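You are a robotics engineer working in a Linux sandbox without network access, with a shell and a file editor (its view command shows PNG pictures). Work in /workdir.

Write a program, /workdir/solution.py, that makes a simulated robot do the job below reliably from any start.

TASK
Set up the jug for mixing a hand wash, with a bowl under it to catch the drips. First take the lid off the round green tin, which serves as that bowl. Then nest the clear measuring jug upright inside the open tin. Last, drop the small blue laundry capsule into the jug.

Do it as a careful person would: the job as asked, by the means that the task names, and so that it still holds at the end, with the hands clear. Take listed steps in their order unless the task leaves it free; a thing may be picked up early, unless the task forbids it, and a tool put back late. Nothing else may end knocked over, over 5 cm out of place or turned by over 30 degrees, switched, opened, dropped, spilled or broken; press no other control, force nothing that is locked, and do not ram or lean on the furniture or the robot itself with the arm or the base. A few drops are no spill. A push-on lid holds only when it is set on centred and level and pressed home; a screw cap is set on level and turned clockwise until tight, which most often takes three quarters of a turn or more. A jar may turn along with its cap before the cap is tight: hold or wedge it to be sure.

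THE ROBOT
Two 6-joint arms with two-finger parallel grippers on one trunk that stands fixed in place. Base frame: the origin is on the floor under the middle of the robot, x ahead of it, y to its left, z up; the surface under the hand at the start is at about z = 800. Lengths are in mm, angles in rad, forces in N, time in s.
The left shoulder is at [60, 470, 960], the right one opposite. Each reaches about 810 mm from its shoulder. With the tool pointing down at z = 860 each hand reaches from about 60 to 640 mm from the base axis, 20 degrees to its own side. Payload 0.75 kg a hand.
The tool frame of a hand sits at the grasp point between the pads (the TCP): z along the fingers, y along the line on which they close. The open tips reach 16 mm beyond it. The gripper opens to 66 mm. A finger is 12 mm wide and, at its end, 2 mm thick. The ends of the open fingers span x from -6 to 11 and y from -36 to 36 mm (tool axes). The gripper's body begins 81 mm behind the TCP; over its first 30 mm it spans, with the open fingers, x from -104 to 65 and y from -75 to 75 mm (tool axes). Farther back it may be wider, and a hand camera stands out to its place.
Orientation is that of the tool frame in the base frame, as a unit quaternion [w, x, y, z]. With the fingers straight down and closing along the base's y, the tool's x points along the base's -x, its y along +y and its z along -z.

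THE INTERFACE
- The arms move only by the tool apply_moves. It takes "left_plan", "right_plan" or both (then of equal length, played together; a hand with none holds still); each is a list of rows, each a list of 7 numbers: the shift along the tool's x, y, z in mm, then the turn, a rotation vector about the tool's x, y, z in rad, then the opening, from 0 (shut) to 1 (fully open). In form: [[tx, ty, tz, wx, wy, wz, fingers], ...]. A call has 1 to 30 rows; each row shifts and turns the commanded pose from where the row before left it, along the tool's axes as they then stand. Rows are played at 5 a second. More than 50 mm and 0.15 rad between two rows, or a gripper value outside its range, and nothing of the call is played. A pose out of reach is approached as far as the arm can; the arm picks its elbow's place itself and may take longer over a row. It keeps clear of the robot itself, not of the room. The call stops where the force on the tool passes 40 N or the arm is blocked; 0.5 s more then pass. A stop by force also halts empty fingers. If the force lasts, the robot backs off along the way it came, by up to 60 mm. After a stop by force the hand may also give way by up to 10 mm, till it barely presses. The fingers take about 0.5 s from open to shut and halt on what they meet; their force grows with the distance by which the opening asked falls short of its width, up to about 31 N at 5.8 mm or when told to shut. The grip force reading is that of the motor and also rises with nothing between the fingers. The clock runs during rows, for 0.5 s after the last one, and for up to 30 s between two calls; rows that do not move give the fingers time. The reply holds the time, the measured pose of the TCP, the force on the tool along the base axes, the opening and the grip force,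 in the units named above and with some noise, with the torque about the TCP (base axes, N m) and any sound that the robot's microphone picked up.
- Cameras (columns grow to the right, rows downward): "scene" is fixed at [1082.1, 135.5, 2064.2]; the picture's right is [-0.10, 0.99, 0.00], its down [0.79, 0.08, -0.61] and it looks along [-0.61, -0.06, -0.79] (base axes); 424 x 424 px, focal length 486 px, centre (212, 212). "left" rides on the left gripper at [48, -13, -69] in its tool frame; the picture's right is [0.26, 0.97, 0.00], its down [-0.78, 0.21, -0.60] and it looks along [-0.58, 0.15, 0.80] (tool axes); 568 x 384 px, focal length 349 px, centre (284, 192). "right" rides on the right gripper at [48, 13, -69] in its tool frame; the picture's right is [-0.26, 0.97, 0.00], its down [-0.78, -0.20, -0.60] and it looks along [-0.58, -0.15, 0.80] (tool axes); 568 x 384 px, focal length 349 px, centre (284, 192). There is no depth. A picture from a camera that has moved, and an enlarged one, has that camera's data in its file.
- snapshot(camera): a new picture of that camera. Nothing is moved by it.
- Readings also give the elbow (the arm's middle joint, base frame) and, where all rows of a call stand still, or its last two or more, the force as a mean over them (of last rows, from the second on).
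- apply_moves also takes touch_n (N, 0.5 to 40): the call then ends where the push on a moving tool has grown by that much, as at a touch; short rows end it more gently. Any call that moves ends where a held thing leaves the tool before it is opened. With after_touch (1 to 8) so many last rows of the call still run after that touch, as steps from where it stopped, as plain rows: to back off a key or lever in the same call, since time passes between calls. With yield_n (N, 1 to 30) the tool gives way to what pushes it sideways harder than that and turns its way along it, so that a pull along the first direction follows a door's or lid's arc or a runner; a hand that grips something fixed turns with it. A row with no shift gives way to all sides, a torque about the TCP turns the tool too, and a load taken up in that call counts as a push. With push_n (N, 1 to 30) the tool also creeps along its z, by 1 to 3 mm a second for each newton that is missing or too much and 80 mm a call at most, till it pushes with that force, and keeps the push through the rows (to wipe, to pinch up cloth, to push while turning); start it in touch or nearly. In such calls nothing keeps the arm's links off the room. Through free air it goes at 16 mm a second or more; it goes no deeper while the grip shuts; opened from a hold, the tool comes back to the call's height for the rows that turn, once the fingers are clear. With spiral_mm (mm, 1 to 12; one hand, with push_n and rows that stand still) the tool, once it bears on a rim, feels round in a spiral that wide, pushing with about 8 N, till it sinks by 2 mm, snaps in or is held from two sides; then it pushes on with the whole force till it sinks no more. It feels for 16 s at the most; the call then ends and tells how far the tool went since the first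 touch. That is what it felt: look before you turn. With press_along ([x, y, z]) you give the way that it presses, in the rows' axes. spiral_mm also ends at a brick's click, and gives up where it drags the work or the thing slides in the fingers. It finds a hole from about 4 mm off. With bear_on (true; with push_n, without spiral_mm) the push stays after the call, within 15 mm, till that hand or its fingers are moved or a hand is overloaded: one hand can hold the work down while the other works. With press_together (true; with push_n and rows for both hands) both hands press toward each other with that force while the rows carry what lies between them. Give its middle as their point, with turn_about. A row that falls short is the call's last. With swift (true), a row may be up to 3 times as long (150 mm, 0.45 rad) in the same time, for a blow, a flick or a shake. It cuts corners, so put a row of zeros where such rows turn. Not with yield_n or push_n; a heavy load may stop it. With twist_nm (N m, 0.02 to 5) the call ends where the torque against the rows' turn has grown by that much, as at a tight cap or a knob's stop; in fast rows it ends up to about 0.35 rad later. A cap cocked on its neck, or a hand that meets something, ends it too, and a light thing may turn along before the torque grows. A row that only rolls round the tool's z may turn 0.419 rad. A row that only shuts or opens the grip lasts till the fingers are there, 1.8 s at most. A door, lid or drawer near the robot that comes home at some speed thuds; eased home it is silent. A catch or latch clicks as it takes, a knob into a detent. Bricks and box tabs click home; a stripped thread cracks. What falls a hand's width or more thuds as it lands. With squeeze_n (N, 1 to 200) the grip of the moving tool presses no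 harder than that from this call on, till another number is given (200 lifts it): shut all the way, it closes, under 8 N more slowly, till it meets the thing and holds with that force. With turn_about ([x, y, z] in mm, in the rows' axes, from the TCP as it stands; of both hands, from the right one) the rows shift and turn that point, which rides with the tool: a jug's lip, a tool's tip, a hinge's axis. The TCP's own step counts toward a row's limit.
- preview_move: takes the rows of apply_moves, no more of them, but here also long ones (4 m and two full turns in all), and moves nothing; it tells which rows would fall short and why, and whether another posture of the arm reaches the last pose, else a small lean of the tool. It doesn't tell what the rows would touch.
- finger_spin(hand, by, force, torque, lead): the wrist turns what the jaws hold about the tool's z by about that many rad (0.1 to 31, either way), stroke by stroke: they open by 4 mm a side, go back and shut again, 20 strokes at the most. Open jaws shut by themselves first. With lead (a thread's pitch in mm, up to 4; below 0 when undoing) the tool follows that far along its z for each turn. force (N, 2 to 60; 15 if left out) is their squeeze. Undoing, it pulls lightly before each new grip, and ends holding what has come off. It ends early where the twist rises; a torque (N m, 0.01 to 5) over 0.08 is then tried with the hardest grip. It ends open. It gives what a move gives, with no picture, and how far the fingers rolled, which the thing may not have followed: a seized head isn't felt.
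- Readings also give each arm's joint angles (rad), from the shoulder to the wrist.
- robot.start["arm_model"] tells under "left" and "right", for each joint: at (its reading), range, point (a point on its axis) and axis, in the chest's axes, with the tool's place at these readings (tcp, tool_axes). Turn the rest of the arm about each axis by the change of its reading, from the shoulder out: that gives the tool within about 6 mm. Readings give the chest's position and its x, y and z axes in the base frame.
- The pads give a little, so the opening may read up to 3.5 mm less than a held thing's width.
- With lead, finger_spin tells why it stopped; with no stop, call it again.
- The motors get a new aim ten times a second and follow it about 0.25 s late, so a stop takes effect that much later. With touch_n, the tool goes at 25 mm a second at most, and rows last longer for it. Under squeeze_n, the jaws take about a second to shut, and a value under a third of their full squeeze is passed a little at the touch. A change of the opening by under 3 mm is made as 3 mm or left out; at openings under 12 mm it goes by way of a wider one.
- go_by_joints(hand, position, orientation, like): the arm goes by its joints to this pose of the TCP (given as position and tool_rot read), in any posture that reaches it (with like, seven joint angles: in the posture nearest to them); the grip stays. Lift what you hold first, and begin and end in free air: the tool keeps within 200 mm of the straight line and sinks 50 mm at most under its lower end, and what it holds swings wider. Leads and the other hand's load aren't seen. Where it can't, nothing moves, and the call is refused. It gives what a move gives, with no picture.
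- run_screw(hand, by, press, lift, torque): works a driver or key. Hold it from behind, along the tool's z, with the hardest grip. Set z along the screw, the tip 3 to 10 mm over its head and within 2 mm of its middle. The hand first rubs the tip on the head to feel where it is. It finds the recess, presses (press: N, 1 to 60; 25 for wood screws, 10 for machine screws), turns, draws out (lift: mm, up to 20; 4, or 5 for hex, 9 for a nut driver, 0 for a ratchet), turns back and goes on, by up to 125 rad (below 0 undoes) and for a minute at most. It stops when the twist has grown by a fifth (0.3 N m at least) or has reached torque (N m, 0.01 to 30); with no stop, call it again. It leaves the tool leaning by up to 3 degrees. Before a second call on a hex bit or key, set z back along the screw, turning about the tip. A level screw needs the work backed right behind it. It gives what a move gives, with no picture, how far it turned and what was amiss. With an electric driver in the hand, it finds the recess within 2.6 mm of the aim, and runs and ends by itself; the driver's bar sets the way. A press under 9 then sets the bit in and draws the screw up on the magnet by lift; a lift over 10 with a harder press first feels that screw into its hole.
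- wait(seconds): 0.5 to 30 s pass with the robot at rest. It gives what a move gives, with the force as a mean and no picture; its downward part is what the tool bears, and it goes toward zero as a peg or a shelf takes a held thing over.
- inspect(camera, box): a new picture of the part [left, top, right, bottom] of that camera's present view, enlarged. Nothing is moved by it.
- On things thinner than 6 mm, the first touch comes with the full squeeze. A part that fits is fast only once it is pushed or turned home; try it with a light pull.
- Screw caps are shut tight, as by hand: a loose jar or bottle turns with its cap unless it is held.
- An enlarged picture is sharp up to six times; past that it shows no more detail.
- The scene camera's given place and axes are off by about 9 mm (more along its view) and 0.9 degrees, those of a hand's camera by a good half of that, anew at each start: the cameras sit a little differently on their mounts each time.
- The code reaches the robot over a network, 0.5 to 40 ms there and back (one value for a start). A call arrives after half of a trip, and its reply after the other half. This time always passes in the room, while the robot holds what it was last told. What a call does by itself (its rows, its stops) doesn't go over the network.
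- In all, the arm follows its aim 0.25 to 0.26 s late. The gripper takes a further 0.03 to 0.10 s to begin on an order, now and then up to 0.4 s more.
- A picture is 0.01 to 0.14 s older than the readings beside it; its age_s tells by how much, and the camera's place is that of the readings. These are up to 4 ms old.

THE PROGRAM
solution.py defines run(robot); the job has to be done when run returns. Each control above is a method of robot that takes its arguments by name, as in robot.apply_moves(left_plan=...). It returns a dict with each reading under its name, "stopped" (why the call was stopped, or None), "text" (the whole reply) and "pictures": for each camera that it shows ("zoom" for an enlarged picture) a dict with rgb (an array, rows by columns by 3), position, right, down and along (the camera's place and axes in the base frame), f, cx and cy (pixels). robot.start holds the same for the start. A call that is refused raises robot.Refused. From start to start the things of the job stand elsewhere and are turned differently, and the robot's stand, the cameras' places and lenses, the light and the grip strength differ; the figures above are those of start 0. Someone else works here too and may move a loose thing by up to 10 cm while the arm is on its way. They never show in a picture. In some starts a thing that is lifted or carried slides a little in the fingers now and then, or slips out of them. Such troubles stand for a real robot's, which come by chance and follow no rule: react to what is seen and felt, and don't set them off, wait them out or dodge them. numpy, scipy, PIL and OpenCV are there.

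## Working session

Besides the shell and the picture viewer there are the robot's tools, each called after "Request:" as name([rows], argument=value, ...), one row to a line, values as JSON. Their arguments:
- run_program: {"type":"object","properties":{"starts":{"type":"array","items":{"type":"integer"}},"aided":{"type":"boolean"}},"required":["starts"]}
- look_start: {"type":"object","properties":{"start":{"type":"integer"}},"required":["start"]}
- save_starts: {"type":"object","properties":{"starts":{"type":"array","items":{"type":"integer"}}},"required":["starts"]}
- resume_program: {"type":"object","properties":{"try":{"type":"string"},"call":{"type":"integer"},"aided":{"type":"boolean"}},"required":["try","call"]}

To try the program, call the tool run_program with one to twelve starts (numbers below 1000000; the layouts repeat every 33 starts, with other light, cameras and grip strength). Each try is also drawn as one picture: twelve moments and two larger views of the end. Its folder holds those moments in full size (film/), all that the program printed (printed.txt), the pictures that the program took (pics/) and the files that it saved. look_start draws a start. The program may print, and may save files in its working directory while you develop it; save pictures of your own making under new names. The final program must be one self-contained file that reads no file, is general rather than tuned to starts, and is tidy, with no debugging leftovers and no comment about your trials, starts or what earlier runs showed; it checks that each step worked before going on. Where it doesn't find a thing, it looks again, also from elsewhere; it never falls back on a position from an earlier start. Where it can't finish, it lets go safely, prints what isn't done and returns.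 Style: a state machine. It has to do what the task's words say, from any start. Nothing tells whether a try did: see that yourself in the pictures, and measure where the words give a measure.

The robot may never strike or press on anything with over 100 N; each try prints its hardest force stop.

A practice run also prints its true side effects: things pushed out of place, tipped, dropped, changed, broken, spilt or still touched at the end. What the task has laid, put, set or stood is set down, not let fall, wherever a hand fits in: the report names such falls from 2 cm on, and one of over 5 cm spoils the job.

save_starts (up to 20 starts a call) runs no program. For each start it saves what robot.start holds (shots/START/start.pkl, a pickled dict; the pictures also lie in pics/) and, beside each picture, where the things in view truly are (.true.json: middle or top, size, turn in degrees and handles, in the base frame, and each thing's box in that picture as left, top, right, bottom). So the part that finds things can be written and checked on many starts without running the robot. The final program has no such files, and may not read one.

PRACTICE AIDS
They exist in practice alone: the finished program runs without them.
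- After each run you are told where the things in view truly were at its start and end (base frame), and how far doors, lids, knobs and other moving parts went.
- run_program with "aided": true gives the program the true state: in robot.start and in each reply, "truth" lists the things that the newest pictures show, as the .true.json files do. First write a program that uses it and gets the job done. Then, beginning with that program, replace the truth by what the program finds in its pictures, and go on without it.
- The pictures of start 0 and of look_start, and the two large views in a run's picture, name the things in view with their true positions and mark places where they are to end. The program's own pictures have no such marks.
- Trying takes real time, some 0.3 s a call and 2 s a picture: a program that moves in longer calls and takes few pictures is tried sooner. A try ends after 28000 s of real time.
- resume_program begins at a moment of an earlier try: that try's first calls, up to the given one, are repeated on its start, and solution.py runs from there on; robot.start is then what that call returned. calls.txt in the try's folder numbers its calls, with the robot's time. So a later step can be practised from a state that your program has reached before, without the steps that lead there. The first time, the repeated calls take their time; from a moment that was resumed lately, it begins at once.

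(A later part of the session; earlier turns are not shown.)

```bash
cd /workdir && python3 -c "
import json,pickle,numpy as np
for s in range(40):
    t=json.load(open(f'shots/{s}/pics/000_scene.true.json'))['things']
    d=pickle.load(open(f'shots/{s}/start.pkl','rb'))
    print(s,'cam',d['pictures']['scene']['position'],d['pictures']['scene']['f'],'L',d['left_position'],'R',d['right_position'],d['chest position'])
    for x in t:
        if 'size' in x: print('    ',x['name'],x['centre'],x['size'],x['yaw'],x['foot_top_z'],x.get('handles'))
        else: print('    ',x['name'],x['centre'])
"; python3 -c "import cv2,scipy,numpy;print(cv2.__version__,scipy.__version__,numpy.__version__)"; python3 -c "import torch"; python3 -c "import sklearn"; python3 -c "import matplotlib"; which gcc g++ cc
```

```text
0 cam [1082.1  135.5 2064.2] 486.0 L [300.3, 469.9, 1158.2] R [263.4, -370.0, 1133.3] [0.1, 0.1, 959.9]
     mending tin [370.0, -344.0, 830.0] [146.0, 146.0, 60.0] -90.0 [800.0, 860.0] None
     measuring jug [317.0, -125.0, 872.0] [173.0, 120.0, 145.0] 135.0 [800.0, 945.0] [[260.0, -68.0, 880.0]]
     laundry capsule [485.0, -98.0, 809.0] [42.0, 37.0, 19.0] 50.0 [800.0, 819.0] None
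     lid [370.0, -344.0, 863.0] [152.0, 152.0, 34.0] -90.0 [846.0, 880.0] [[370.0, -344.0, 875.0]]
     reflector strip [570.0, 460.0, 800.0]
     chevron reflector [554.0, -430.0, 800.0]
1 cam [ 666.8  556.5 1477. ] 530.1 L [275.7, 91.9, 1130.5] R [271.3, -100.6, 1131.2] [-0.1, -0.2, 960.0]
     mending tin [448.0, -130.0, 830.0] [146.0, 146.0, 60.0] -90.0 [800.0, 860.0] None
     measuring jug [305.0, 120.0, 872.0] [173.0, 120.0, 145.0] -154.0 [800.0, 945.0] [[233.0, 84.0, 880.0]]
     laundry capsule [458.0, -9.0, 809.0] [42.0, 37.0, 19.0] 27.0 [800.0, 819.0] None
     lid [448.0, -130.0, 863.0] [152.0, 152.0, 34.0] -90.0 [846.0, 880.0] [[448.0, -130.0, 875.0]]
2 cam [ 335.5  528.8 1504.5] 526.3 L [280.3, 76.7, 1130.9] R [313.3, -165.1, 1131.6] [-0.1, -0.1, 960.0]
     mending tin [370.0, -174.0, 830.0] [146.0, 146.0, 60.0] -90.0 [800.0, 860.0] None
     measuring jug [307.0, 17.0, 872.0] [173.0, 120.0, 145.0] 6.0 [800.0, 945.0] [[386.0, 25.0, 880.0]]
     laundry capsule [474.0, 30.0, 809.0] [42.0, 37.0, 19.0] 61.0 [800.0, 819.0] None
     lid [370.0, -174.0, 863.0] [152.0, 152.0, 34.0] -90.0 [846.0, 880.0] [[370.0, -174.0, 875.0]]
     thread spool [470.0, 226.0, 821.0] [28.0, 28.0, 43.0] -90.0 [800.0, 843.0] None
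3 cam [ 866.7  516.1 1859.6] 582.5 L [270.1, 104.9, 1131.1] R [269.6, -107.3, 1131.0] [-0.1, 0.1, 959.9]
     mending tin [370.0, -147.0, 830.0] [146.0, 146.0, 60.0] -90.0 [800.0, 860.0] None
     measuring jug [337.0, 138.0, 872.0] [173.0, 120.0, 145.0] 44.0 [800.0, 945.0] [[394.0, 194.0, 880.0]]
     laundry capsule [502.0, -40.0, 809.0] [42.0, 37.0, 19.0] 159.0 [800.0, 819.0] None
     lid [370.0, -147.0, 863.0] [152.0, 152.0, 34.0] -90.0 [846.0, 880.0] [[370.0, -147.0, 875.0]]
     thread spool [470.0, 253.0, 821.0] [28.0, 28.0, 43.0] -90.0 [800.0, 843.0] None
4 cam [1087.8 -352.1 1638.2] 582.5 L [309.9, 172.7, 1131.8] R [283.5, -62.7, 1130.5] [-0.2, -0.1, 960.0]
     mending tin [320.0, -86.0, 830.0] [146.0, 146.0, 60.0] -90.0 [800.0, 860.0] None
     measuring jug [301.0, 183.0, 872.0] [173.0, 120.0, 145.0] 85.0 [800.0, 945.0] [[309.0, 263.0, 880.0]]
     laundry capsule [432.0, 130.0, 809.0] [42.0, 37.0, 19.0] -162.0 [800.0, 819.0] None
     lid [320.0, -86.0, 863.0] [152.0, 152.0, 34.0] -90.0 [846.0, 880.0] [[320.0, -86.0, 875.0]]
     thread spool [420.0, 314.0, 821.0] [28.0, 28.0, 43.0] -90.0 [800.0, 843.0] None
5 cam [ 974.4  141.1 1657.2] 309.7 L [312.2, 440.0, 1133.3] R [300.3, -469.9, 1158.1] [0.0, 0.1, 959.9]
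     mending tin [370.0, 41.0, 830.0] [146.0, 146.0, 60.0] -90.0 [800.0, 860.0] None
     measuring jug [313.0, 424.0, 872.0] [173.0, 120.0, 145.0] -177.0 [800.0, 945.0] [[233.0, 419.0, 880.0]]
     laundry capsule [440.0, 161.0, 809.0] [42.0, 37.0, 19.0] 46.0 [800.0, 819.0] None
     thread spool [470.0, 441.0, 821.0] [28.0, 28.0, 43.0] -90.0 [800.0, 843.0] None
     lint roller [310.0, -700.0, 826.0] [217.0, 51.0, 51.0] -78.0 [800.0, 851.0] [[298.0, -645.0, 826.0]]
     ruler [410.0, -700.0, 801.0] [312.0, 34.0, 3.0] -94.0 [800.0, 803.0] None
     reflector strip [570.0, 560.0, 800.0]
     pencil [470.0, -680.0, 804.0] [172.0, 8.0, 8.0] -81.0 [800.0, 808.0] None
     dial [570.0, -640.0, 848.0]
6 cam [ 524.7  515.6 1527.2] 550.6 L [272.5, 100.3, 1130.8] R [306.1, -177.5, 1131.7] [0.1, 0.0, 960.0]
     mending tin [320.0, -167.0, 830.0] [146.0, 146.0, 60.0] -90.0 [800.0, 860.0] None
     measuring jug [264.0, 116.0, 872.0] [173.0, 120.0, 145.0] 122.0 [800.0, 945.0] [[221.0, 184.0, 880.0]]
     laundry capsule [437.0, 10.0, 809.0] [42.0, 37.0, 19.0] -23.0 [800.0, 819.0] None
     lid [320.0, -167.0, 863.0] [152.0, 152.0, 34.0] -90.0 [846.0, 880.0] [[320.0, -167.0, 875.0]]
     thread spool [420.0, 233.0, 821.0] [28.0, 28.0, 43.0] -90.0 [800.0, 843.0] None
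     chevron reflector [504.0, -380.0, 800.0]
7 cam [ 688.6 -403.3 1717.4] 562.0 L [298.7, 190.6, 1131.2] R [300.5, -470.7, 1158.4] [0.0, -0.0, 960.2]
     mending tin [320.0, -9.0, 830.0] [146.0, 146.0, 60.0] -90.0 [800.0, 860.0] None
     measuring jug [391.0, 250.0, 872.0] [173.0, 120.0, 145.0] -167.0 [800.0, 945.0] [[312.0, 232.0, 880.0]]
     laundry capsule [437.0, -31.0, 809.0] [42.0, 37.0, 19.0] 49.0 [800.0, 819.0] None
     lid [320.0, -9.0, 863.0] [152.0, 152.0, 34.0] -90.0 [846.0, 880.0] [[320.0, -9.0, 875.0]]
     thread spool [420.0, 391.0, 821.0] [28.0, 28.0, 43.0] -90.0 [800.0, 843.0] None
     chevron reflector [504.0, -380.0, 800.0]
     dial [520.0, -690.0, 848.0]
8 cam [1095.7 -363.2 1948.1] 582.5 L [300.4, 469.9, 1161.5] R [290.1, -302.2, 1164.5] [-0.1, -0.0, 960.1]
     mending tin [370.0, -299.0, 830.0] [146.0, 146.0, 60.0] -90.0 [800.0, 860.0] None
     measuring jug [352.0, -126.0, 872.0] [173.0, 120.0, 145.0] -1.0 [800.0, 945.0] [[432.0, -127.0, 880.0]]
     laundry capsule [499.0, -115.0, 809.0] [42.0, 37.0, 19.0] -87.0 [800.0, 819.0] None
     lid [370.0, -299.0, 863.0] [152.0, 152.0, 34.0] -90.0 [846.0, 880.0] [[370.0, -299.0, 875.0]]
9 cam [ 771.7 -617.8 2033.8] 582.5 L [270.3, 229.9, 1167.1] R [300.5, -470.1, 1157.8] [0.0, 0.1, 960.2]
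     mending tin [370.0, 13.0, 830.0] [146.0, 146.0, 60.0] -90.0 [800.0, 860.0] None
     measuring jug [441.0, 264.0, 872.0] [173.0, 120.0, 145.0] 120.0 [800.0, 945.0] [[401.0, 334.0, 880.0]]
     laundry capsule [492.0, -10.0, 809.0] [42.0, 37.0, 19.0] 72.0 [800.0, 819.0] None
     lid [370.0, 13.0, 863.0] [152.0, 152.0, 34.0] -90.0 [846.0, 880.0] [[370.0, 13.0, 875.0]]
     thread spool [470.0, 413.0, 821.0] [28.0, 28.0, 43.0] -90.0 [800.0, 843.0] None
     chevron reflector [554.0, -380.0, 800.0]
10 cam [ 800.9  505.6 1613.7] 426.4 L [300.5, 470.5, 1157.9] R [288.0, -207.5, 1132.0] [-0.0, 0.1, 960.1]
     mending tin [320.0, -187.0, 830.0] [146.0, 146.0, 60.0] -90.0 [800.0, 860.0] None
     measuring jug [359.0, 63.0, 872.0] [173.0, 120.0, 145.0] -154.0 [800.0, 945.0] [[286.0, 28.0, 880.0]]
     laundry capsule [465.0, -173.0, 809.0] [42.0, 37.0, 19.0] 138.0 [800.0, 819.0] None
     lid [320.0, -187.0, 863.0] [152.0, 152.0, 34.0] -90.0 [846.0, 880.0] [[320.0, -187.0, 875.0]]
     reflector strip [520.0, 510.0, 800.0]
     thread spool [420.0, 213.0, 821.0] [28.0, 28.0, 43.0] -90.0 [800.0, 843.0] None
     chevron reflector [504.0, -380.0, 800.0]
11 cam [ 912.9  336.6 1650.9] 345.5 L [265.1, 364.5, 1133.2] R [300.5, -470.4, 1158.2] [0.1, 0.1, 960.1]
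     mending tin [370.0, 35.0, 830.0] [146.0, 146.0, 60.0] -90.0 [800.0, 860.0] None
     measuring jug [303.0, 412.0, 872.0] [173.0, 120.0, 145.0] 73.0 [800.0, 945.0] [[327.0, 489.0, 880.0]]
     laundry capsule [379.0, 162.0, 809.0] [42.0, 37.0, 19.0] 166.0 [800.0, 819.0] None
     thread spool [470.0, 435.0, 821.0] [28.0, 28.0, 43.0] -90.0 [800.0, 843.0] None
     lint roller [310.0, -700.0, 826.0] [217.0, 51.0, 51.0] -78.0 [800.0, 851.0] [[298.0, -645.0, 826.0]]
     ruler [410.0, -700.0, 801.0] [312.0, 34.0, 3.0] -94.0 [800.0, 803.0] None
     pencil [470.0, -680.0, 804.0] [172.0, 8.0, 8.0] -81.0 [800.0, 808.0] None
     lid [370.0, 35.0, 863.0] [152.0, 152.0, 34.0] -90.0 [846.0, 880.0] [[370.0, 35.0, 875.0]]
     dial [570.0, -640.0, 848.0]
12 cam [ 530.7  543.6 1606.6] 522.1 L [280.8, 216.8, 1132.3] R [280.0, -77.1, 1130.2] [0.0, -0.0, 959.9]
     mending tin [370.0, -83.0, 830.0] [146.0, 146.0, 60.0] -90.0 [800.0, 860.0] None
     measuring jug [356.0, 220.0, 872.0] [173.0, 120.0, 145.0] -79.0 [800.0, 945.0] [[371.0, 141.0, 880.0]]
     laundry capsule [514.0, 161.0, 809.0] [42.0, 37.0, 19.0] 19.0 [800.0, 819.0] None
     lid [370.0, -83.0, 863.0] [152.0, 152.0, 34.0] -90.0 [846.0, 880.0] [[370.0, -83.0, 875.0]]
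     thread spool [470.0, 317.0, 821.0] [28.0, 28.0, 43.0] -90.0 [800.0, 843.0] None
13 cam [-126.3 -469.5 1630.2] 506.2 L [300.5, 469.8, 1157.8] R [291.7, -301.1, 1190.9] [0.1, 0.1, 959.8]
     mending tin [370.0, -276.0, 830.0] [146.0, 146.0, 60.0] -90.0 [800.0, 860.0] None
     measuring jug [326.0, 0.0, 872.0] [173.0, 120.0, 145.0] 8.0 [800.0, 945.0] [[406.0, 12.0, 880.0]]
     laundry capsule [525.0, -136.0, 809.0] [42.0, 37.0, 19.0] -3.0 [800.0, 819.0] None
     lid [370.0, -276.0, 863.0] [152.0, 152.0, 34.0] -90.0 [846.0, 880.0] [[370.0, -276.0, 875.0]]
14 cam [ 652.3 -377.9 1671.3] 402.1 L [277.6, 85.3, 1130.8] R [288.6, -204.8, 1165.5] [-0.0, 0.0, 960.0]
     mending tin [370.0, -204.0, 830.0] [146.0, 146.0, 60.0] -90.0 [800.0, 860.0] None
     measuring jug [311.0, 135.0, 872.0] [173.0, 120.0, 145.0] -162.0 [800.0, 945.0] [[235.0, 111.0, 880.0]]
     laundry capsule [525.0, -140.0, 809.0] [42.0, 37.0, 19.0] 6.0 [800.0, 819.0] None
     lid [370.0, -204.0, 863.0] [152.0, 152.0, 34.0] -90.0 [846.0, 880.0] [[370.0, -204.0, 875.0]]
     thread spool [470.0, 196.0, 821.0] [28.0, 28.0, 43.0] -90.0 [800.0, 843.0] None
15 cam [ 864.9 -521.2 1838.8] 582.5 L [286.0, 53.0, 1132.2] R [263.0, -122.2, 1131.4] [0.1, -0.1, 960.1]
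     mending tin [320.0, -130.0, 830.0] [146.0, 146.0, 60.0] -90.0 [800.0, 860.0] None
     measuring jug [303.0, 60.0, 872.0] [173.0, 120.0, 145.0] 78.0 [800.0, 945.0] [[320.0, 139.0, 880.0]]
     laundry capsule [471.0, -59.0, 809.0] [42.0, 37.0, 19.0] -61.0 [800.0, 819.0] None
     lid [320.0, -130.0, 863.0] [152.0, 152.0, 34.0] -90.0 [846.0, 880.0] [[320.0, -130.0, 875.0]]
     thread spool [420.0, 270.0, 821.0] [28.0, 28.0, 43.0] -90.0 [800.0, 843.0] None
16 cam [ 845.5  379.4 1556.3] 521.4 L [256.6, 135.8, 1131.3] R [280.2, -75.5, 1130.9] [-0.1, -0.1, 959.9]
     mending tin [422.0, -130.0, 830.0] [146.0, 146.0, 60.0] -90.0 [800.0, 860.0] None
     measuring jug [352.0, 215.0, 872.0] [173.0, 120.0, 145.0] -113.0 [800.0, 945.0] [[321.0, 140.0, 880.0]]
     laundry capsule [530.0, 8.0, 809.0] [42.0, 37.0, 19.0] 160.0 [800.0, 819.0] None
     lid [422.0, -130.0, 863.0] [152.0, 152.0, 34.0] -90.0 [846.0, 880.0] [[422.0, -130.0, 875.0]]
     thread spool [522.0, 270.0, 821.0] [28.0, 28.0, 43.0] -90.0 [800.0, 843.0] None
17 cam [ -98.2 -325.3 1774.7] 422.0 L [300.6, 470.3, 1158.0] R [361.6, -444.5, 1132.8] [-0.2, -0.1, 960.0]
     mending tin [370.0, -325.0, 830.0] [146.0, 146.0, 60.0] -90.0 [800.0, 860.0] None
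     measuring jug [322.0, 6.0, 872.0] [173.0, 120.0, 145.0] 120.0 [800.0, 945.0] [[281.0, 75.0, 880.0]]
     laundry capsule [538.0, -150.0, 809.0] [42.0, 37.0, 19.0] 76.0 [800.0, 819.0] None
     lid [370.0, -325.0, 863.0] [152.0, 152.0, 34.0] -90.0 [846.0, 880.0] [[370.0, -325.0, 875.0]]
     chevron reflector [554.0, -430.0, 800.0]
     reflector strip [570.0, 460.0, 800.0]
18 cam [ 815.8  456.6 1452.7] 582.5 L [281.7, 70.1, 1130.1] R [269.6, -106.3, 1130.8] [-0.0, 0.1, 960.0]
     mending tin [420.0, -146.0, 830.0] [146.0, 146.0, 60.0] -90.0 [800.0, 860.0] None
     measuring jug [449.0, 112.0, 872.0] [173.0, 120.0, 145.0] -153.0 [800.0, 945.0] [[377.0, 76.0, 880.0]]
     laundry capsule [532.0, -123.0, 809.0] [42.0, 37.0, 19.0] -118.0 [800.0, 819.0] None
     lid [420.0, -146.0, 863.0] [152.0, 152.0, 34.0] -90.0 [846.0, 880.0] [[420.0, -146.0, 875.0]]
     thread spool [520.0, 254.0, 821.0] [28.0, 28.0, 43.0] -90.0 [800.0, 843.0] None
19 cam [ 758.   627.8 1819.7] 582.5 L [283.4, 64.6, 1130.3] R [316.2, -274.6, 1132.3] [-0.1, 0.0, 960.0]
     mending tin [370.0, -265.0, 830.0] [146.0, 146.0, 60.0] -90.0 [800.0, 860.0] None
     measuring jug [330.0, 58.0, 872.0] [173.0, 120.0, 145.0] -147.0 [800.0, 945.0] [[262.0, 15.0, 880.0]]
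     laundry capsule [519.0, -98.0, 809.0] [42.0, 37.0, 19.0] -97.0 [800.0, 819.0] None
     lid [370.0, -265.0, 863.0] [152.0, 152.0, 34.0] -90.0 [846.0, 880.0] [[370.0, -265.0, 875.0]]
     thread spool [470.0, 135.0, 821.0] [28.0, 28.0, 43.0] -90.0 [800.0, 843.0] None
     chevron reflector [554.0, -380.0, 800.0]
20 cam [ 792.1  395.1 1483.8] 572.8 L [271.5, 102.8, 1130.7] R [263.7, -119.9, 1131.6] [0.1, 0.2, 959.8]
     mending tin [370.0, -76.0, 830.0] [146.0, 146.0, 60.0] -90.0 [800.0, 860.0] None
     measuring jug [353.0, 104.0, 872.0] [173.0, 120.0, 145.0] -89.0 [800.0, 945.0] [[354.0, 24.0, 880.0]]
     laundry capsule [508.0, 12.0, 809.0] [42.0, 37.0, 19.0] -7.0 [800.0, 819.0] None
     lid [370.0, -76.0, 863.0] [152.0, 152.0, 34.0] -90.0 [846.0, 880.0] [[370.0, -76.0, 875.0]]
     thread spool [470.0, 324.0, 821.0] [28.0, 28.0, 43.0] -90.0 [800.0, 843.0] None
21 cam [-271.2  295.2 1529.3] 429.1 L [275.3, 223.7, 1132.4] R [300.6, -470.2, 1158.4] [0.0, 0.2, 960.0]
     mending tin [370.0, -28.0, 830.0] [146.0, 146.0, 60.0] -90.0 [800.0, 860.0] None
     measuring jug [363.0, 248.0, 872.0] [173.0, 120.0, 145.0] 4.0 [800.0, 945.0] [[443.0, 253.0, 880.0]]
     laundry capsule [488.0, 139.0, 809.0] [42.0, 37.0, 19.0] -76.0 [800.0, 819.0] None
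     lid [370.0, -28.0, 863.0] [152.0, 152.0, 34.0] -90.0 [846.0, 880.0] [[370.0, -28.0, 875.0]]
     thread spool [470.0, 372.0, 821.0] [28.0, 28.0, 43.0] -90.0 [800.0, 843.0] None
     chevron reflector [554.0, -430.0, 800.0]
22 cam [ 972.4  -84.7 1688.7] 338.0 L [272.3, 227.4, 1165.4] R [300.6, -470.1, 1158.3] [0.1, 0.1, 960.2]
     mending tin [370.0, -47.0, 830.0] [146.0, 146.0, 60.0] -90.0 [800.0, 860.0] None
     measuring jug [331.0, 348.0, 872.0] [173.0, 120.0, 145.0] 117.0 [800.0, 945.0] [[294.0, 419.0, 880.0]]
     laundry capsule [523.0, 217.0, 809.0] [42.0, 37.0, 19.0] -131.0 [800.0, 819.0] None
     thread spool [470.0, 353.0, 821.0] [28.0, 28.0, 43.0] -90.0 [800.0, 843.0] None
     lid [370.0, -47.0, 863.0] [152.0, 152.0, 34.0] -90.0 [846.0, 880.0] [[370.0, -47.0, 875.0]]
     chevron reflector [554.0, -380.0, 800.0]
23 cam [ 873.9   -3.3 1689. ] 333.7 L [327.2, 332.6, 1132.6] R [300.3, -470.1, 1158.5] [0.0, -0.1, 960.0]
     mending tin [370.0, -39.0, 830.0] [146.0, 146.0, 60.0] -90.0 [800.0, 860.0] None
     measuring jug [320.0, 259.0, 872.0] [173.0, 120.0, 145.0] -144.0 [800.0, 945.0] [[256.0, 211.0, 880.0]]
     laundry capsule [469.0, 183.0, 809.0] [42.0, 37.0, 19.0] 74.0 [800.0, 819.0] None
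     thread spool [470.0, 361.0, 821.0] [28.0, 28.0, 43.0] -90.0 [800.0, 843.0] None
     reflector strip [570.0, 510.0, 800.0]
24 cam [1003.9  219.6 1647.5] 375.1 L [397.3, 470.5, 1127.0] R [295.4, -195.3, 1132.4] [-0.0, 0.1, 959.9]
     mending tin [420.0, -248.0, 830.0] [146.0, 146.0, 60.0] -90.0 [800.0, 860.0] None
     measuring jug [376.0, 47.0, 872.0] [173.0, 120.0, 145.0] 128.0 [800.0, 945.0] [[326.0, 111.0, 880.0]]
     laundry capsule [569.0, -213.0, 809.0] [42.0, 37.0, 19.0] -73.0 [800.0, 819.0] None
     lid [420.0, -248.0, 863.0] [152.0, 152.0, 34.0] -90.0 [846.0, 880.0] [[420.0, -248.0, 875.0]]
     reflector strip [620.0, 460.0, 800.0]
     pressing cloth [513.0, 699.0, 801.0]
25 cam [ 791.3  215.6 1649.5] 487.4 L [300.7, 188.0, 1132.2] R [270.3, -105.1, 1131.4] [-0.1, -0.2, 960.0]
     mending tin [470.0, -97.0, 830.0] [146.0, 146.0, 60.0] -90.0 [800.0, 860.0] None
     measuring jug [442.0, 139.0, 872.0] [173.0, 120.0, 145.0] 100.0 [800.0, 945.0] [[428.0, 219.0, 880.0]]
     laundry capsule [571.0, 135.0, 809.0] [42.0, 37.0, 19.0] 178.0 [800.0, 819.0] None
     lid [470.0, -97.0, 863.0] [152.0, 152.0, 34.0] -90.0 [846.0, 880.0] [[470.0, -97.0, 875.0]]
     thread spool [570.0, 303.0, 821.0] [28.0, 28.0, 43.0] -90.0 [800.0, 843.0] None
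26 cam [ 598.9 -378.9 1658.1] 445.8 L [263.6, 121.9, 1131.2] R [284.6, -59.2, 1130.0] [-0.1, -0.1, 959.8]
     mending tin [420.0, -43.0, 830.0] [146.0, 146.0, 60.0] -90.0 [800.0, 860.0] None
     measuring jug [354.0, 191.0, 872.0] [173.0, 120.0, 145.0] 84.0 [800.0, 945.0] [[362.0, 271.0, 880.0]]
     laundry capsule [592.0, -40.0, 809.0] [42.0, 37.0, 19.0] 174.0 [800.0, 819.0] None
     lid [420.0, -43.0, 863.0] [152.0, 152.0, 34.0] -90.0 [846.0, 880.0] [[420.0, -43.0, 875.0]]
27 cam [ 561.  -418.9 1618. ] 432.6 L [274.9, 93.8, 1131.2] R [260.6, -126.8, 1132.2] [0.1, -0.1, 960.0]
     mending tin [401.0, -130.0, 830.0] [146.0, 146.0, 60.0] -90.0 [800.0, 860.0] None
     measuring jug [371.0, 130.0, 872.0] [173.0, 120.0, 145.0] 59.0 [800.0, 945.0] [[412.0, 199.0, 880.0]]
     laundry capsule [517.0, 102.0, 809.0] [42.0, 37.0, 19.0] 71.0 [800.0, 819.0] None
     lid [401.0, -130.0, 863.0] [152.0, 152.0, 34.0] -90.0 [846.0, 880.0] [[401.0, -130.0, 875.0]]
     thread spool [501.0, 270.0, 821.0] [28.0, 28.0, 43.0] -90.0 [800.0, 843.0] None
28 cam [ 261.3  691.4 1528. ] 535.1 L [286.2, 210.0, 1132.5] R [281.5, -71.9, 1130.6] [-0.1, 0.0, 960.0]
     mending tin [370.0, -84.0, 830.0] [146.0, 146.0, 60.0] -90.0 [800.0, 860.0] None
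     measuring jug [364.0, 247.0, 872.0] [173.0, 120.0, 145.0] 78.0 [800.0, 945.0] [[380.0, 326.0, 880.0]]
     laundry capsule [495.0, 103.0, 809.0] [42.0, 37.0, 19.0] 77.0 [800.0, 819.0] None
     lid [370.0, -84.0, 863.0] [152.0, 152.0, 34.0] -90.0 [846.0, 880.0] [[370.0, -84.0, 875.0]]
     thread spool [470.0, 316.0, 821.0] [28.0, 28.0, 43.0] -90.0 [800.0, 843.0] None
29 cam [1154.2  165.1 1969.5] 560.2 L [300.3, 470.2, 1157.8] R [299.9, -189.0, 1132.1] [0.0, -0.0, 960.0]
     mending tin [370.0, -210.0, 830.0] [146.0, 146.0, 60.0] -90.0 [800.0, 860.0] None
     measuring jug [309.0, 68.0, 872.0] [173.0, 120.0, 145.0] -177.0 [800.0, 945.0] [[229.0, 63.0, 880.0]]
     laundry capsule [516.0, -226.0, 809.0] [42.0, 37.0, 19.0] 14.0 [800.0, 819.0] None
     lid [370.0, -210.0, 863.0] [152.0, 152.0, 34.0] -90.0 [846.0, 880.0] [[370.0, -210.0, 875.0]]
     chevron reflector [554.0, -330.0, 800.0]
30 cam [1157.2 -129.8 1776. ] 582.5 L [258.9, 131.6, 1131.7] R [273.8, -95.9, 1130.1] [0.0, 0.2, 960.1]
     mending tin [440.0, -80.0, 830.0] [146.0, 146.0, 60.0] -90.0 [800.0, 860.0] None
     measuring jug [461.0, 163.0, 872.0] [173.0, 120.0, 145.0] 175.0 [800.0, 945.0] [[381.0, 171.0, 880.0]]
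     laundry capsule [508.0, 52.0, 809.0] [42.0, 37.0, 19.0] 175.0 [800.0, 819.0] None
     lid [440.0, -80.0, 863.0] [152.0, 152.0, 34.0] -90.0 [846.0, 880.0] [[440.0, -80.0, 875.0]]
31 cam [ 543.5  582.6 1470.7] 582.5 L [273.9, 96.9, 1131.3] R [259.9, -128.0, 1131.5] [0.1, -0.1, 960.1]
     mending tin [370.0, -105.0, 830.0] [146.0, 146.0, 60.0] -90.0 [800.0, 860.0] None
     measuring jug [450.0, 94.0, 872.0] [173.0, 120.0, 145.0] -16.0 [800.0, 945.0] [[527.0, 72.0, 880.0]]
     laundry capsule [501.0, -87.0, 809.0] [42.0, 37.0, 19.0] 60.0 [800.0, 819.0] None
     lid [370.0, -105.0, 863.0] [152.0, 152.0, 34.0] -90.0 [846.0, 880.0] [[370.0, -105.0, 875.0]]
     thread spool [470.0, 295.0, 821.0] [28.0, 28.0, 43.0] -90.0 [800.0, 843.0] None
32 cam [ 715.3  506.4 1702.5] 582.5 L [300.1, 469.7, 1157.9] R [295.2, -297.3, 1132.5] [0.1, 0.0, 960.1]
     mending tin [320.0, -303.0, 830.0] [146.0, 146.0, 60.0] -90.0 [800.0, 860.0] None
     measuring jug [283.0, -59.0, 872.0] [173.0, 120.0, 145.0] -96.0 [800.0, 945.0] [[275.0, -138.0, 880.0]]
     laundry capsule [485.0, -107.0, 809.0] [42.0, 37.0, 19.0] 30.0 [800.0, 819.0] None
     lid [320.0, -303.0, 863.0] [152.0, 152.0, 34.0] -90.0 [846.0, 880.0] [[320.0, -303.0, 875.0]]
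     chevron reflector [504.0, -430.0, 800.0]
     reflector strip [520.0, 460.0, 800.0]
     pressing cloth [413.0, 699.0, 801.0]
33 cam [ 849.6 -513.6 1581.9] 447.5 L [300.3, 469.9, 1169.3] R [285.7, -367.9, 1172.3] [-0.0, -0.0, 959.9]
     mending tin [370.0, -344.0, 830.0] [146.0, 146.0, 60.0] -90.0 [800.0, 860.0] None
     measuring jug [317.0, -125.0, 872.0] [173.0, 120.0, 145.0] 135.0 [800.0, 945.0] [[260.0, -68.0, 880.0]]
     laundry capsule [485.0, -98.0, 809.0] [42.0, 37.0, 19.0] 50.0 [800.0, 819.0] None
     lid [370.0, -344.0, 863.0] [152.0, 152.0, 34.0] -90.0 [846.0, 880.0] [[370.0, -344.0, 875.0]]
34 cam [ 120.8  532.1 1614.4] 582.5 L [263.0, 123.3, 1131.2] R [260.1, -126.4, 1131.4] [-0.1, -0.0, 959.8]
     mending tin [448.0, -130.0, 830.0] [146.0, 146.0, 60.0] -90.0 [800.0, 860.0] None
     measuring jug [305.0, 120.0, 872.0] [173.0, 120.0, 145.0] -154.0 [800.0, 945.0] [[233.0, 84.0, 880.0]]
     laundry capsule [458.0, -9.0, 809.0] [42.0, 37.0, 19.0] 27.0 [800.0, 819.0] None
     lid [448.0, -130.0, 863.0] [152.0, 152.0, 34.0] -90.0 [846.0, 880.0] [[448.0, -130.0, 875.0]]
35 cam [ 830.3  257.  1449.1] 464.0 L [276.9, 88.3, 1131.2] R [302.5, -184.7, 1131.4] [-0.2, -0.1, 960.1]
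     mending tin [370.0, -174.0, 830.0] [146.0, 146.0, 60.0] -90.0 [800.0, 860.0] None
     measuring jug [307.0, 17.0, 872.0] [173.0, 120.0, 145.0] 6.0 [800.0, 945.0] [[386.0, 25.0, 880.0]]
     laundry capsule [474.0, 30.0, 809.0] [42.0, 37.0, 19.0] 61.0 [800.0, 819.0] None
     lid [370.0, -174.0, 863.0] [152.0, 152.0, 34.0] -90.0 [846.0, 880.0] [[370.0, -174.0, 875.0]]
     thread spool [470.0, 226.0, 821.0] [28.0, 28.0, 43.0] -90.0 [800.0, 843.0] None
36 cam [ 758.5  345.1 1556.6] 582.5 L [266.8, 112.5, 1131.2] R [309.4, -173.5, 1131.4] [-0.1, -0.1, 960.1]
     mending tin [370.0, -147.0, 830.0] [146.0, 146.0, 60.0] -90.0 [800.0, 860.0] None
     measuring jug [337.0, 138.0, 872.0] [173.0, 120.0, 145.0] 44.0 [800.0, 945.0] [[394.0, 194.0, 880.0]]
     laundry capsule [502.0, -40.0, 809.0] [42.0, 37.0, 19.0] 159.0 [800.0, 819.0] None
     lid [370.0, -147.0, 863.0] [152.0, 152.0, 34.0] -90.0 [846.0, 880.0] [[370.0, -147.0, 875.0]]
     thread spool [470.0, 253.0, 821.0] [28.0, 28.0, 43.0] -90.0 [800.0, 843.0] None
37 cam [ 678.8  380.1 1574.6] 511.5 L [312.6, 167.9, 1131.8] R [281.9, -69.3, 1130.7] [-0.3, 0.0, 960.0]
     mending tin [320.0, -86.0, 830.0] [146.0, 146.0, 60.0] -90.0 [800.0, 860.0] None
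     measuring jug [301.0, 183.0, 872.0] [173.0, 120.0, 145.0] 85.0 [800.0, 945.0] [[309.0, 263.0, 880.0]]
     laundry capsule [432.0, 130.0, 809.0] [42.0, 37.0, 19.0] -162.0 [800.0, 819.0] None
     lid [320.0, -86.0, 863.0] [152.0, 152.0, 34.0] -90.0 [846.0, 880.0] [[320.0, -86.0, 875.0]]
     thread spool [420.0, 314.0, 821.0] [28.0, 28.0, 43.0] -90.0 [800.0, 843.0] None
38 cam [ 842.2  280.  1739.8] 325.9 L [240.1, 374.8, 1163.9] R [300.2, -469.8, 1158.4] [0.1, -0.0, 959.9]
     mending tin [370.0, 41.0, 830.0] [146.0, 146.0, 60.0] -90.0 [800.0, 860.0] None
     measuring jug [313.0, 424.0, 872.0] [173.0, 120.0, 145.0] -177.0 [800.0, 945.0] [[233.0, 419.0, 880.0]]
     laundry capsule [440.0, 161.0, 809.0] [42.0, 37.0, 19.0] 46.0 [800.0, 819.0] None
     thread spool [470.0, 441.0, 821.0] [28.0, 28.0, 43.0] -90.0 [800.0, 843.0] None
     lint roller [310.0, -700.0, 826.0] [217.0, 51.0, 51.0] -78.0 [800.0, 851.0] [[298.0, -645.0, 826.0]]
     ruler [410.0, -700.0, 801.0] [312.0, 34.0, 3.0] -94.0 [800.0, 803.0] None
     pencil [470.0, -680.0, 804.0] [172.0, 8.0, 8.0] -81.0 [800.0, 808.0] None
     dial [570.0, -640.0, 848.0]
39 cam [ 483.   534.3 1529.1] 559.0 L [279.9, 78.7, 1130.6] R [307.5, -175.2, 1132.0] [0.0, -0.1, 960.0]
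     mending tin [320.0, -167.0, 830.0] [146.0, 146.0, 60.0] -90.0 [800.0, 860.0] None
     measuring jug [264.0, 116.0, 872.0] [173.0, 120.0, 145.0] 122.0 [800.0, 945.0] [[221.0, 184.0, 880.0]]
     laundry capsule [437.0, 10.0, 809.0] [42.0, 37.0, 19.0] -23.0 [800.0, 819.0] None
     lid [320.0, -167.0, 863.0] [152.0, 152.0, 34.0] -90.0 [846.0, 880.0] [[320.0, -167.0, 875.0]]
     thread spool [420.0, 233.0, 821.0] [28.0, 28.0, 43.0] -90.0 [800.0, 843.0] None
     chevron reflector [504.0, -380.0, 800.0]
4.12.0 1.16.1 2.3.5Traceback (most recent call last):
  File "<string>", line 1, in <module>
    import torch
ModuleNotFoundError: No module named 'torch'
Traceback (most recent call last):
  File "<string>", line 1, in <module>
    import sklearn
ModuleNotFoundError: No module named 'sklearn'
Traceback (most recent call last):
  File "<string>", line 1, in <module>
    import matplotlib
ModuleNotFoundError: No module named 'matplotlib'
which: no gcc in (/usr/local/sbin:/usr/local/bin:/usr/sbin:/usr/bin:/sbin:/bin)
which: no g++ in (/usr/local/sbin:/usr/local/bin:/usr/sbin:/usr/bin:/sbin:/bin)
which: no cc in (/usr/local/sbin:/usr/local/bin:/usr/sbin:/usr/bin:/sbin:/bin)
```

```bash
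cd /workdir && mkdir -p v && python3 -c "
import pickle,numpy as np,cv2
for k in range(4):
    ims=[]
    for s in range(k*9,k*9+9):
        d=pickle.load(open(f'shots/{s}/start.pkl','rb'))
        im=d['pictures']['scene']['rgb'][...,::-1].copy()
        cv2.putText(im,str(s),(5,20),0,0.7,(0,255,255),2)
        ims.append(im)
    cv2.imwrite(f'v/m{k}.png',np.vstack([np.hstack(ims[i*3:i*3+3]) for i in range(3)]))
"
```

```text
(no output)
```

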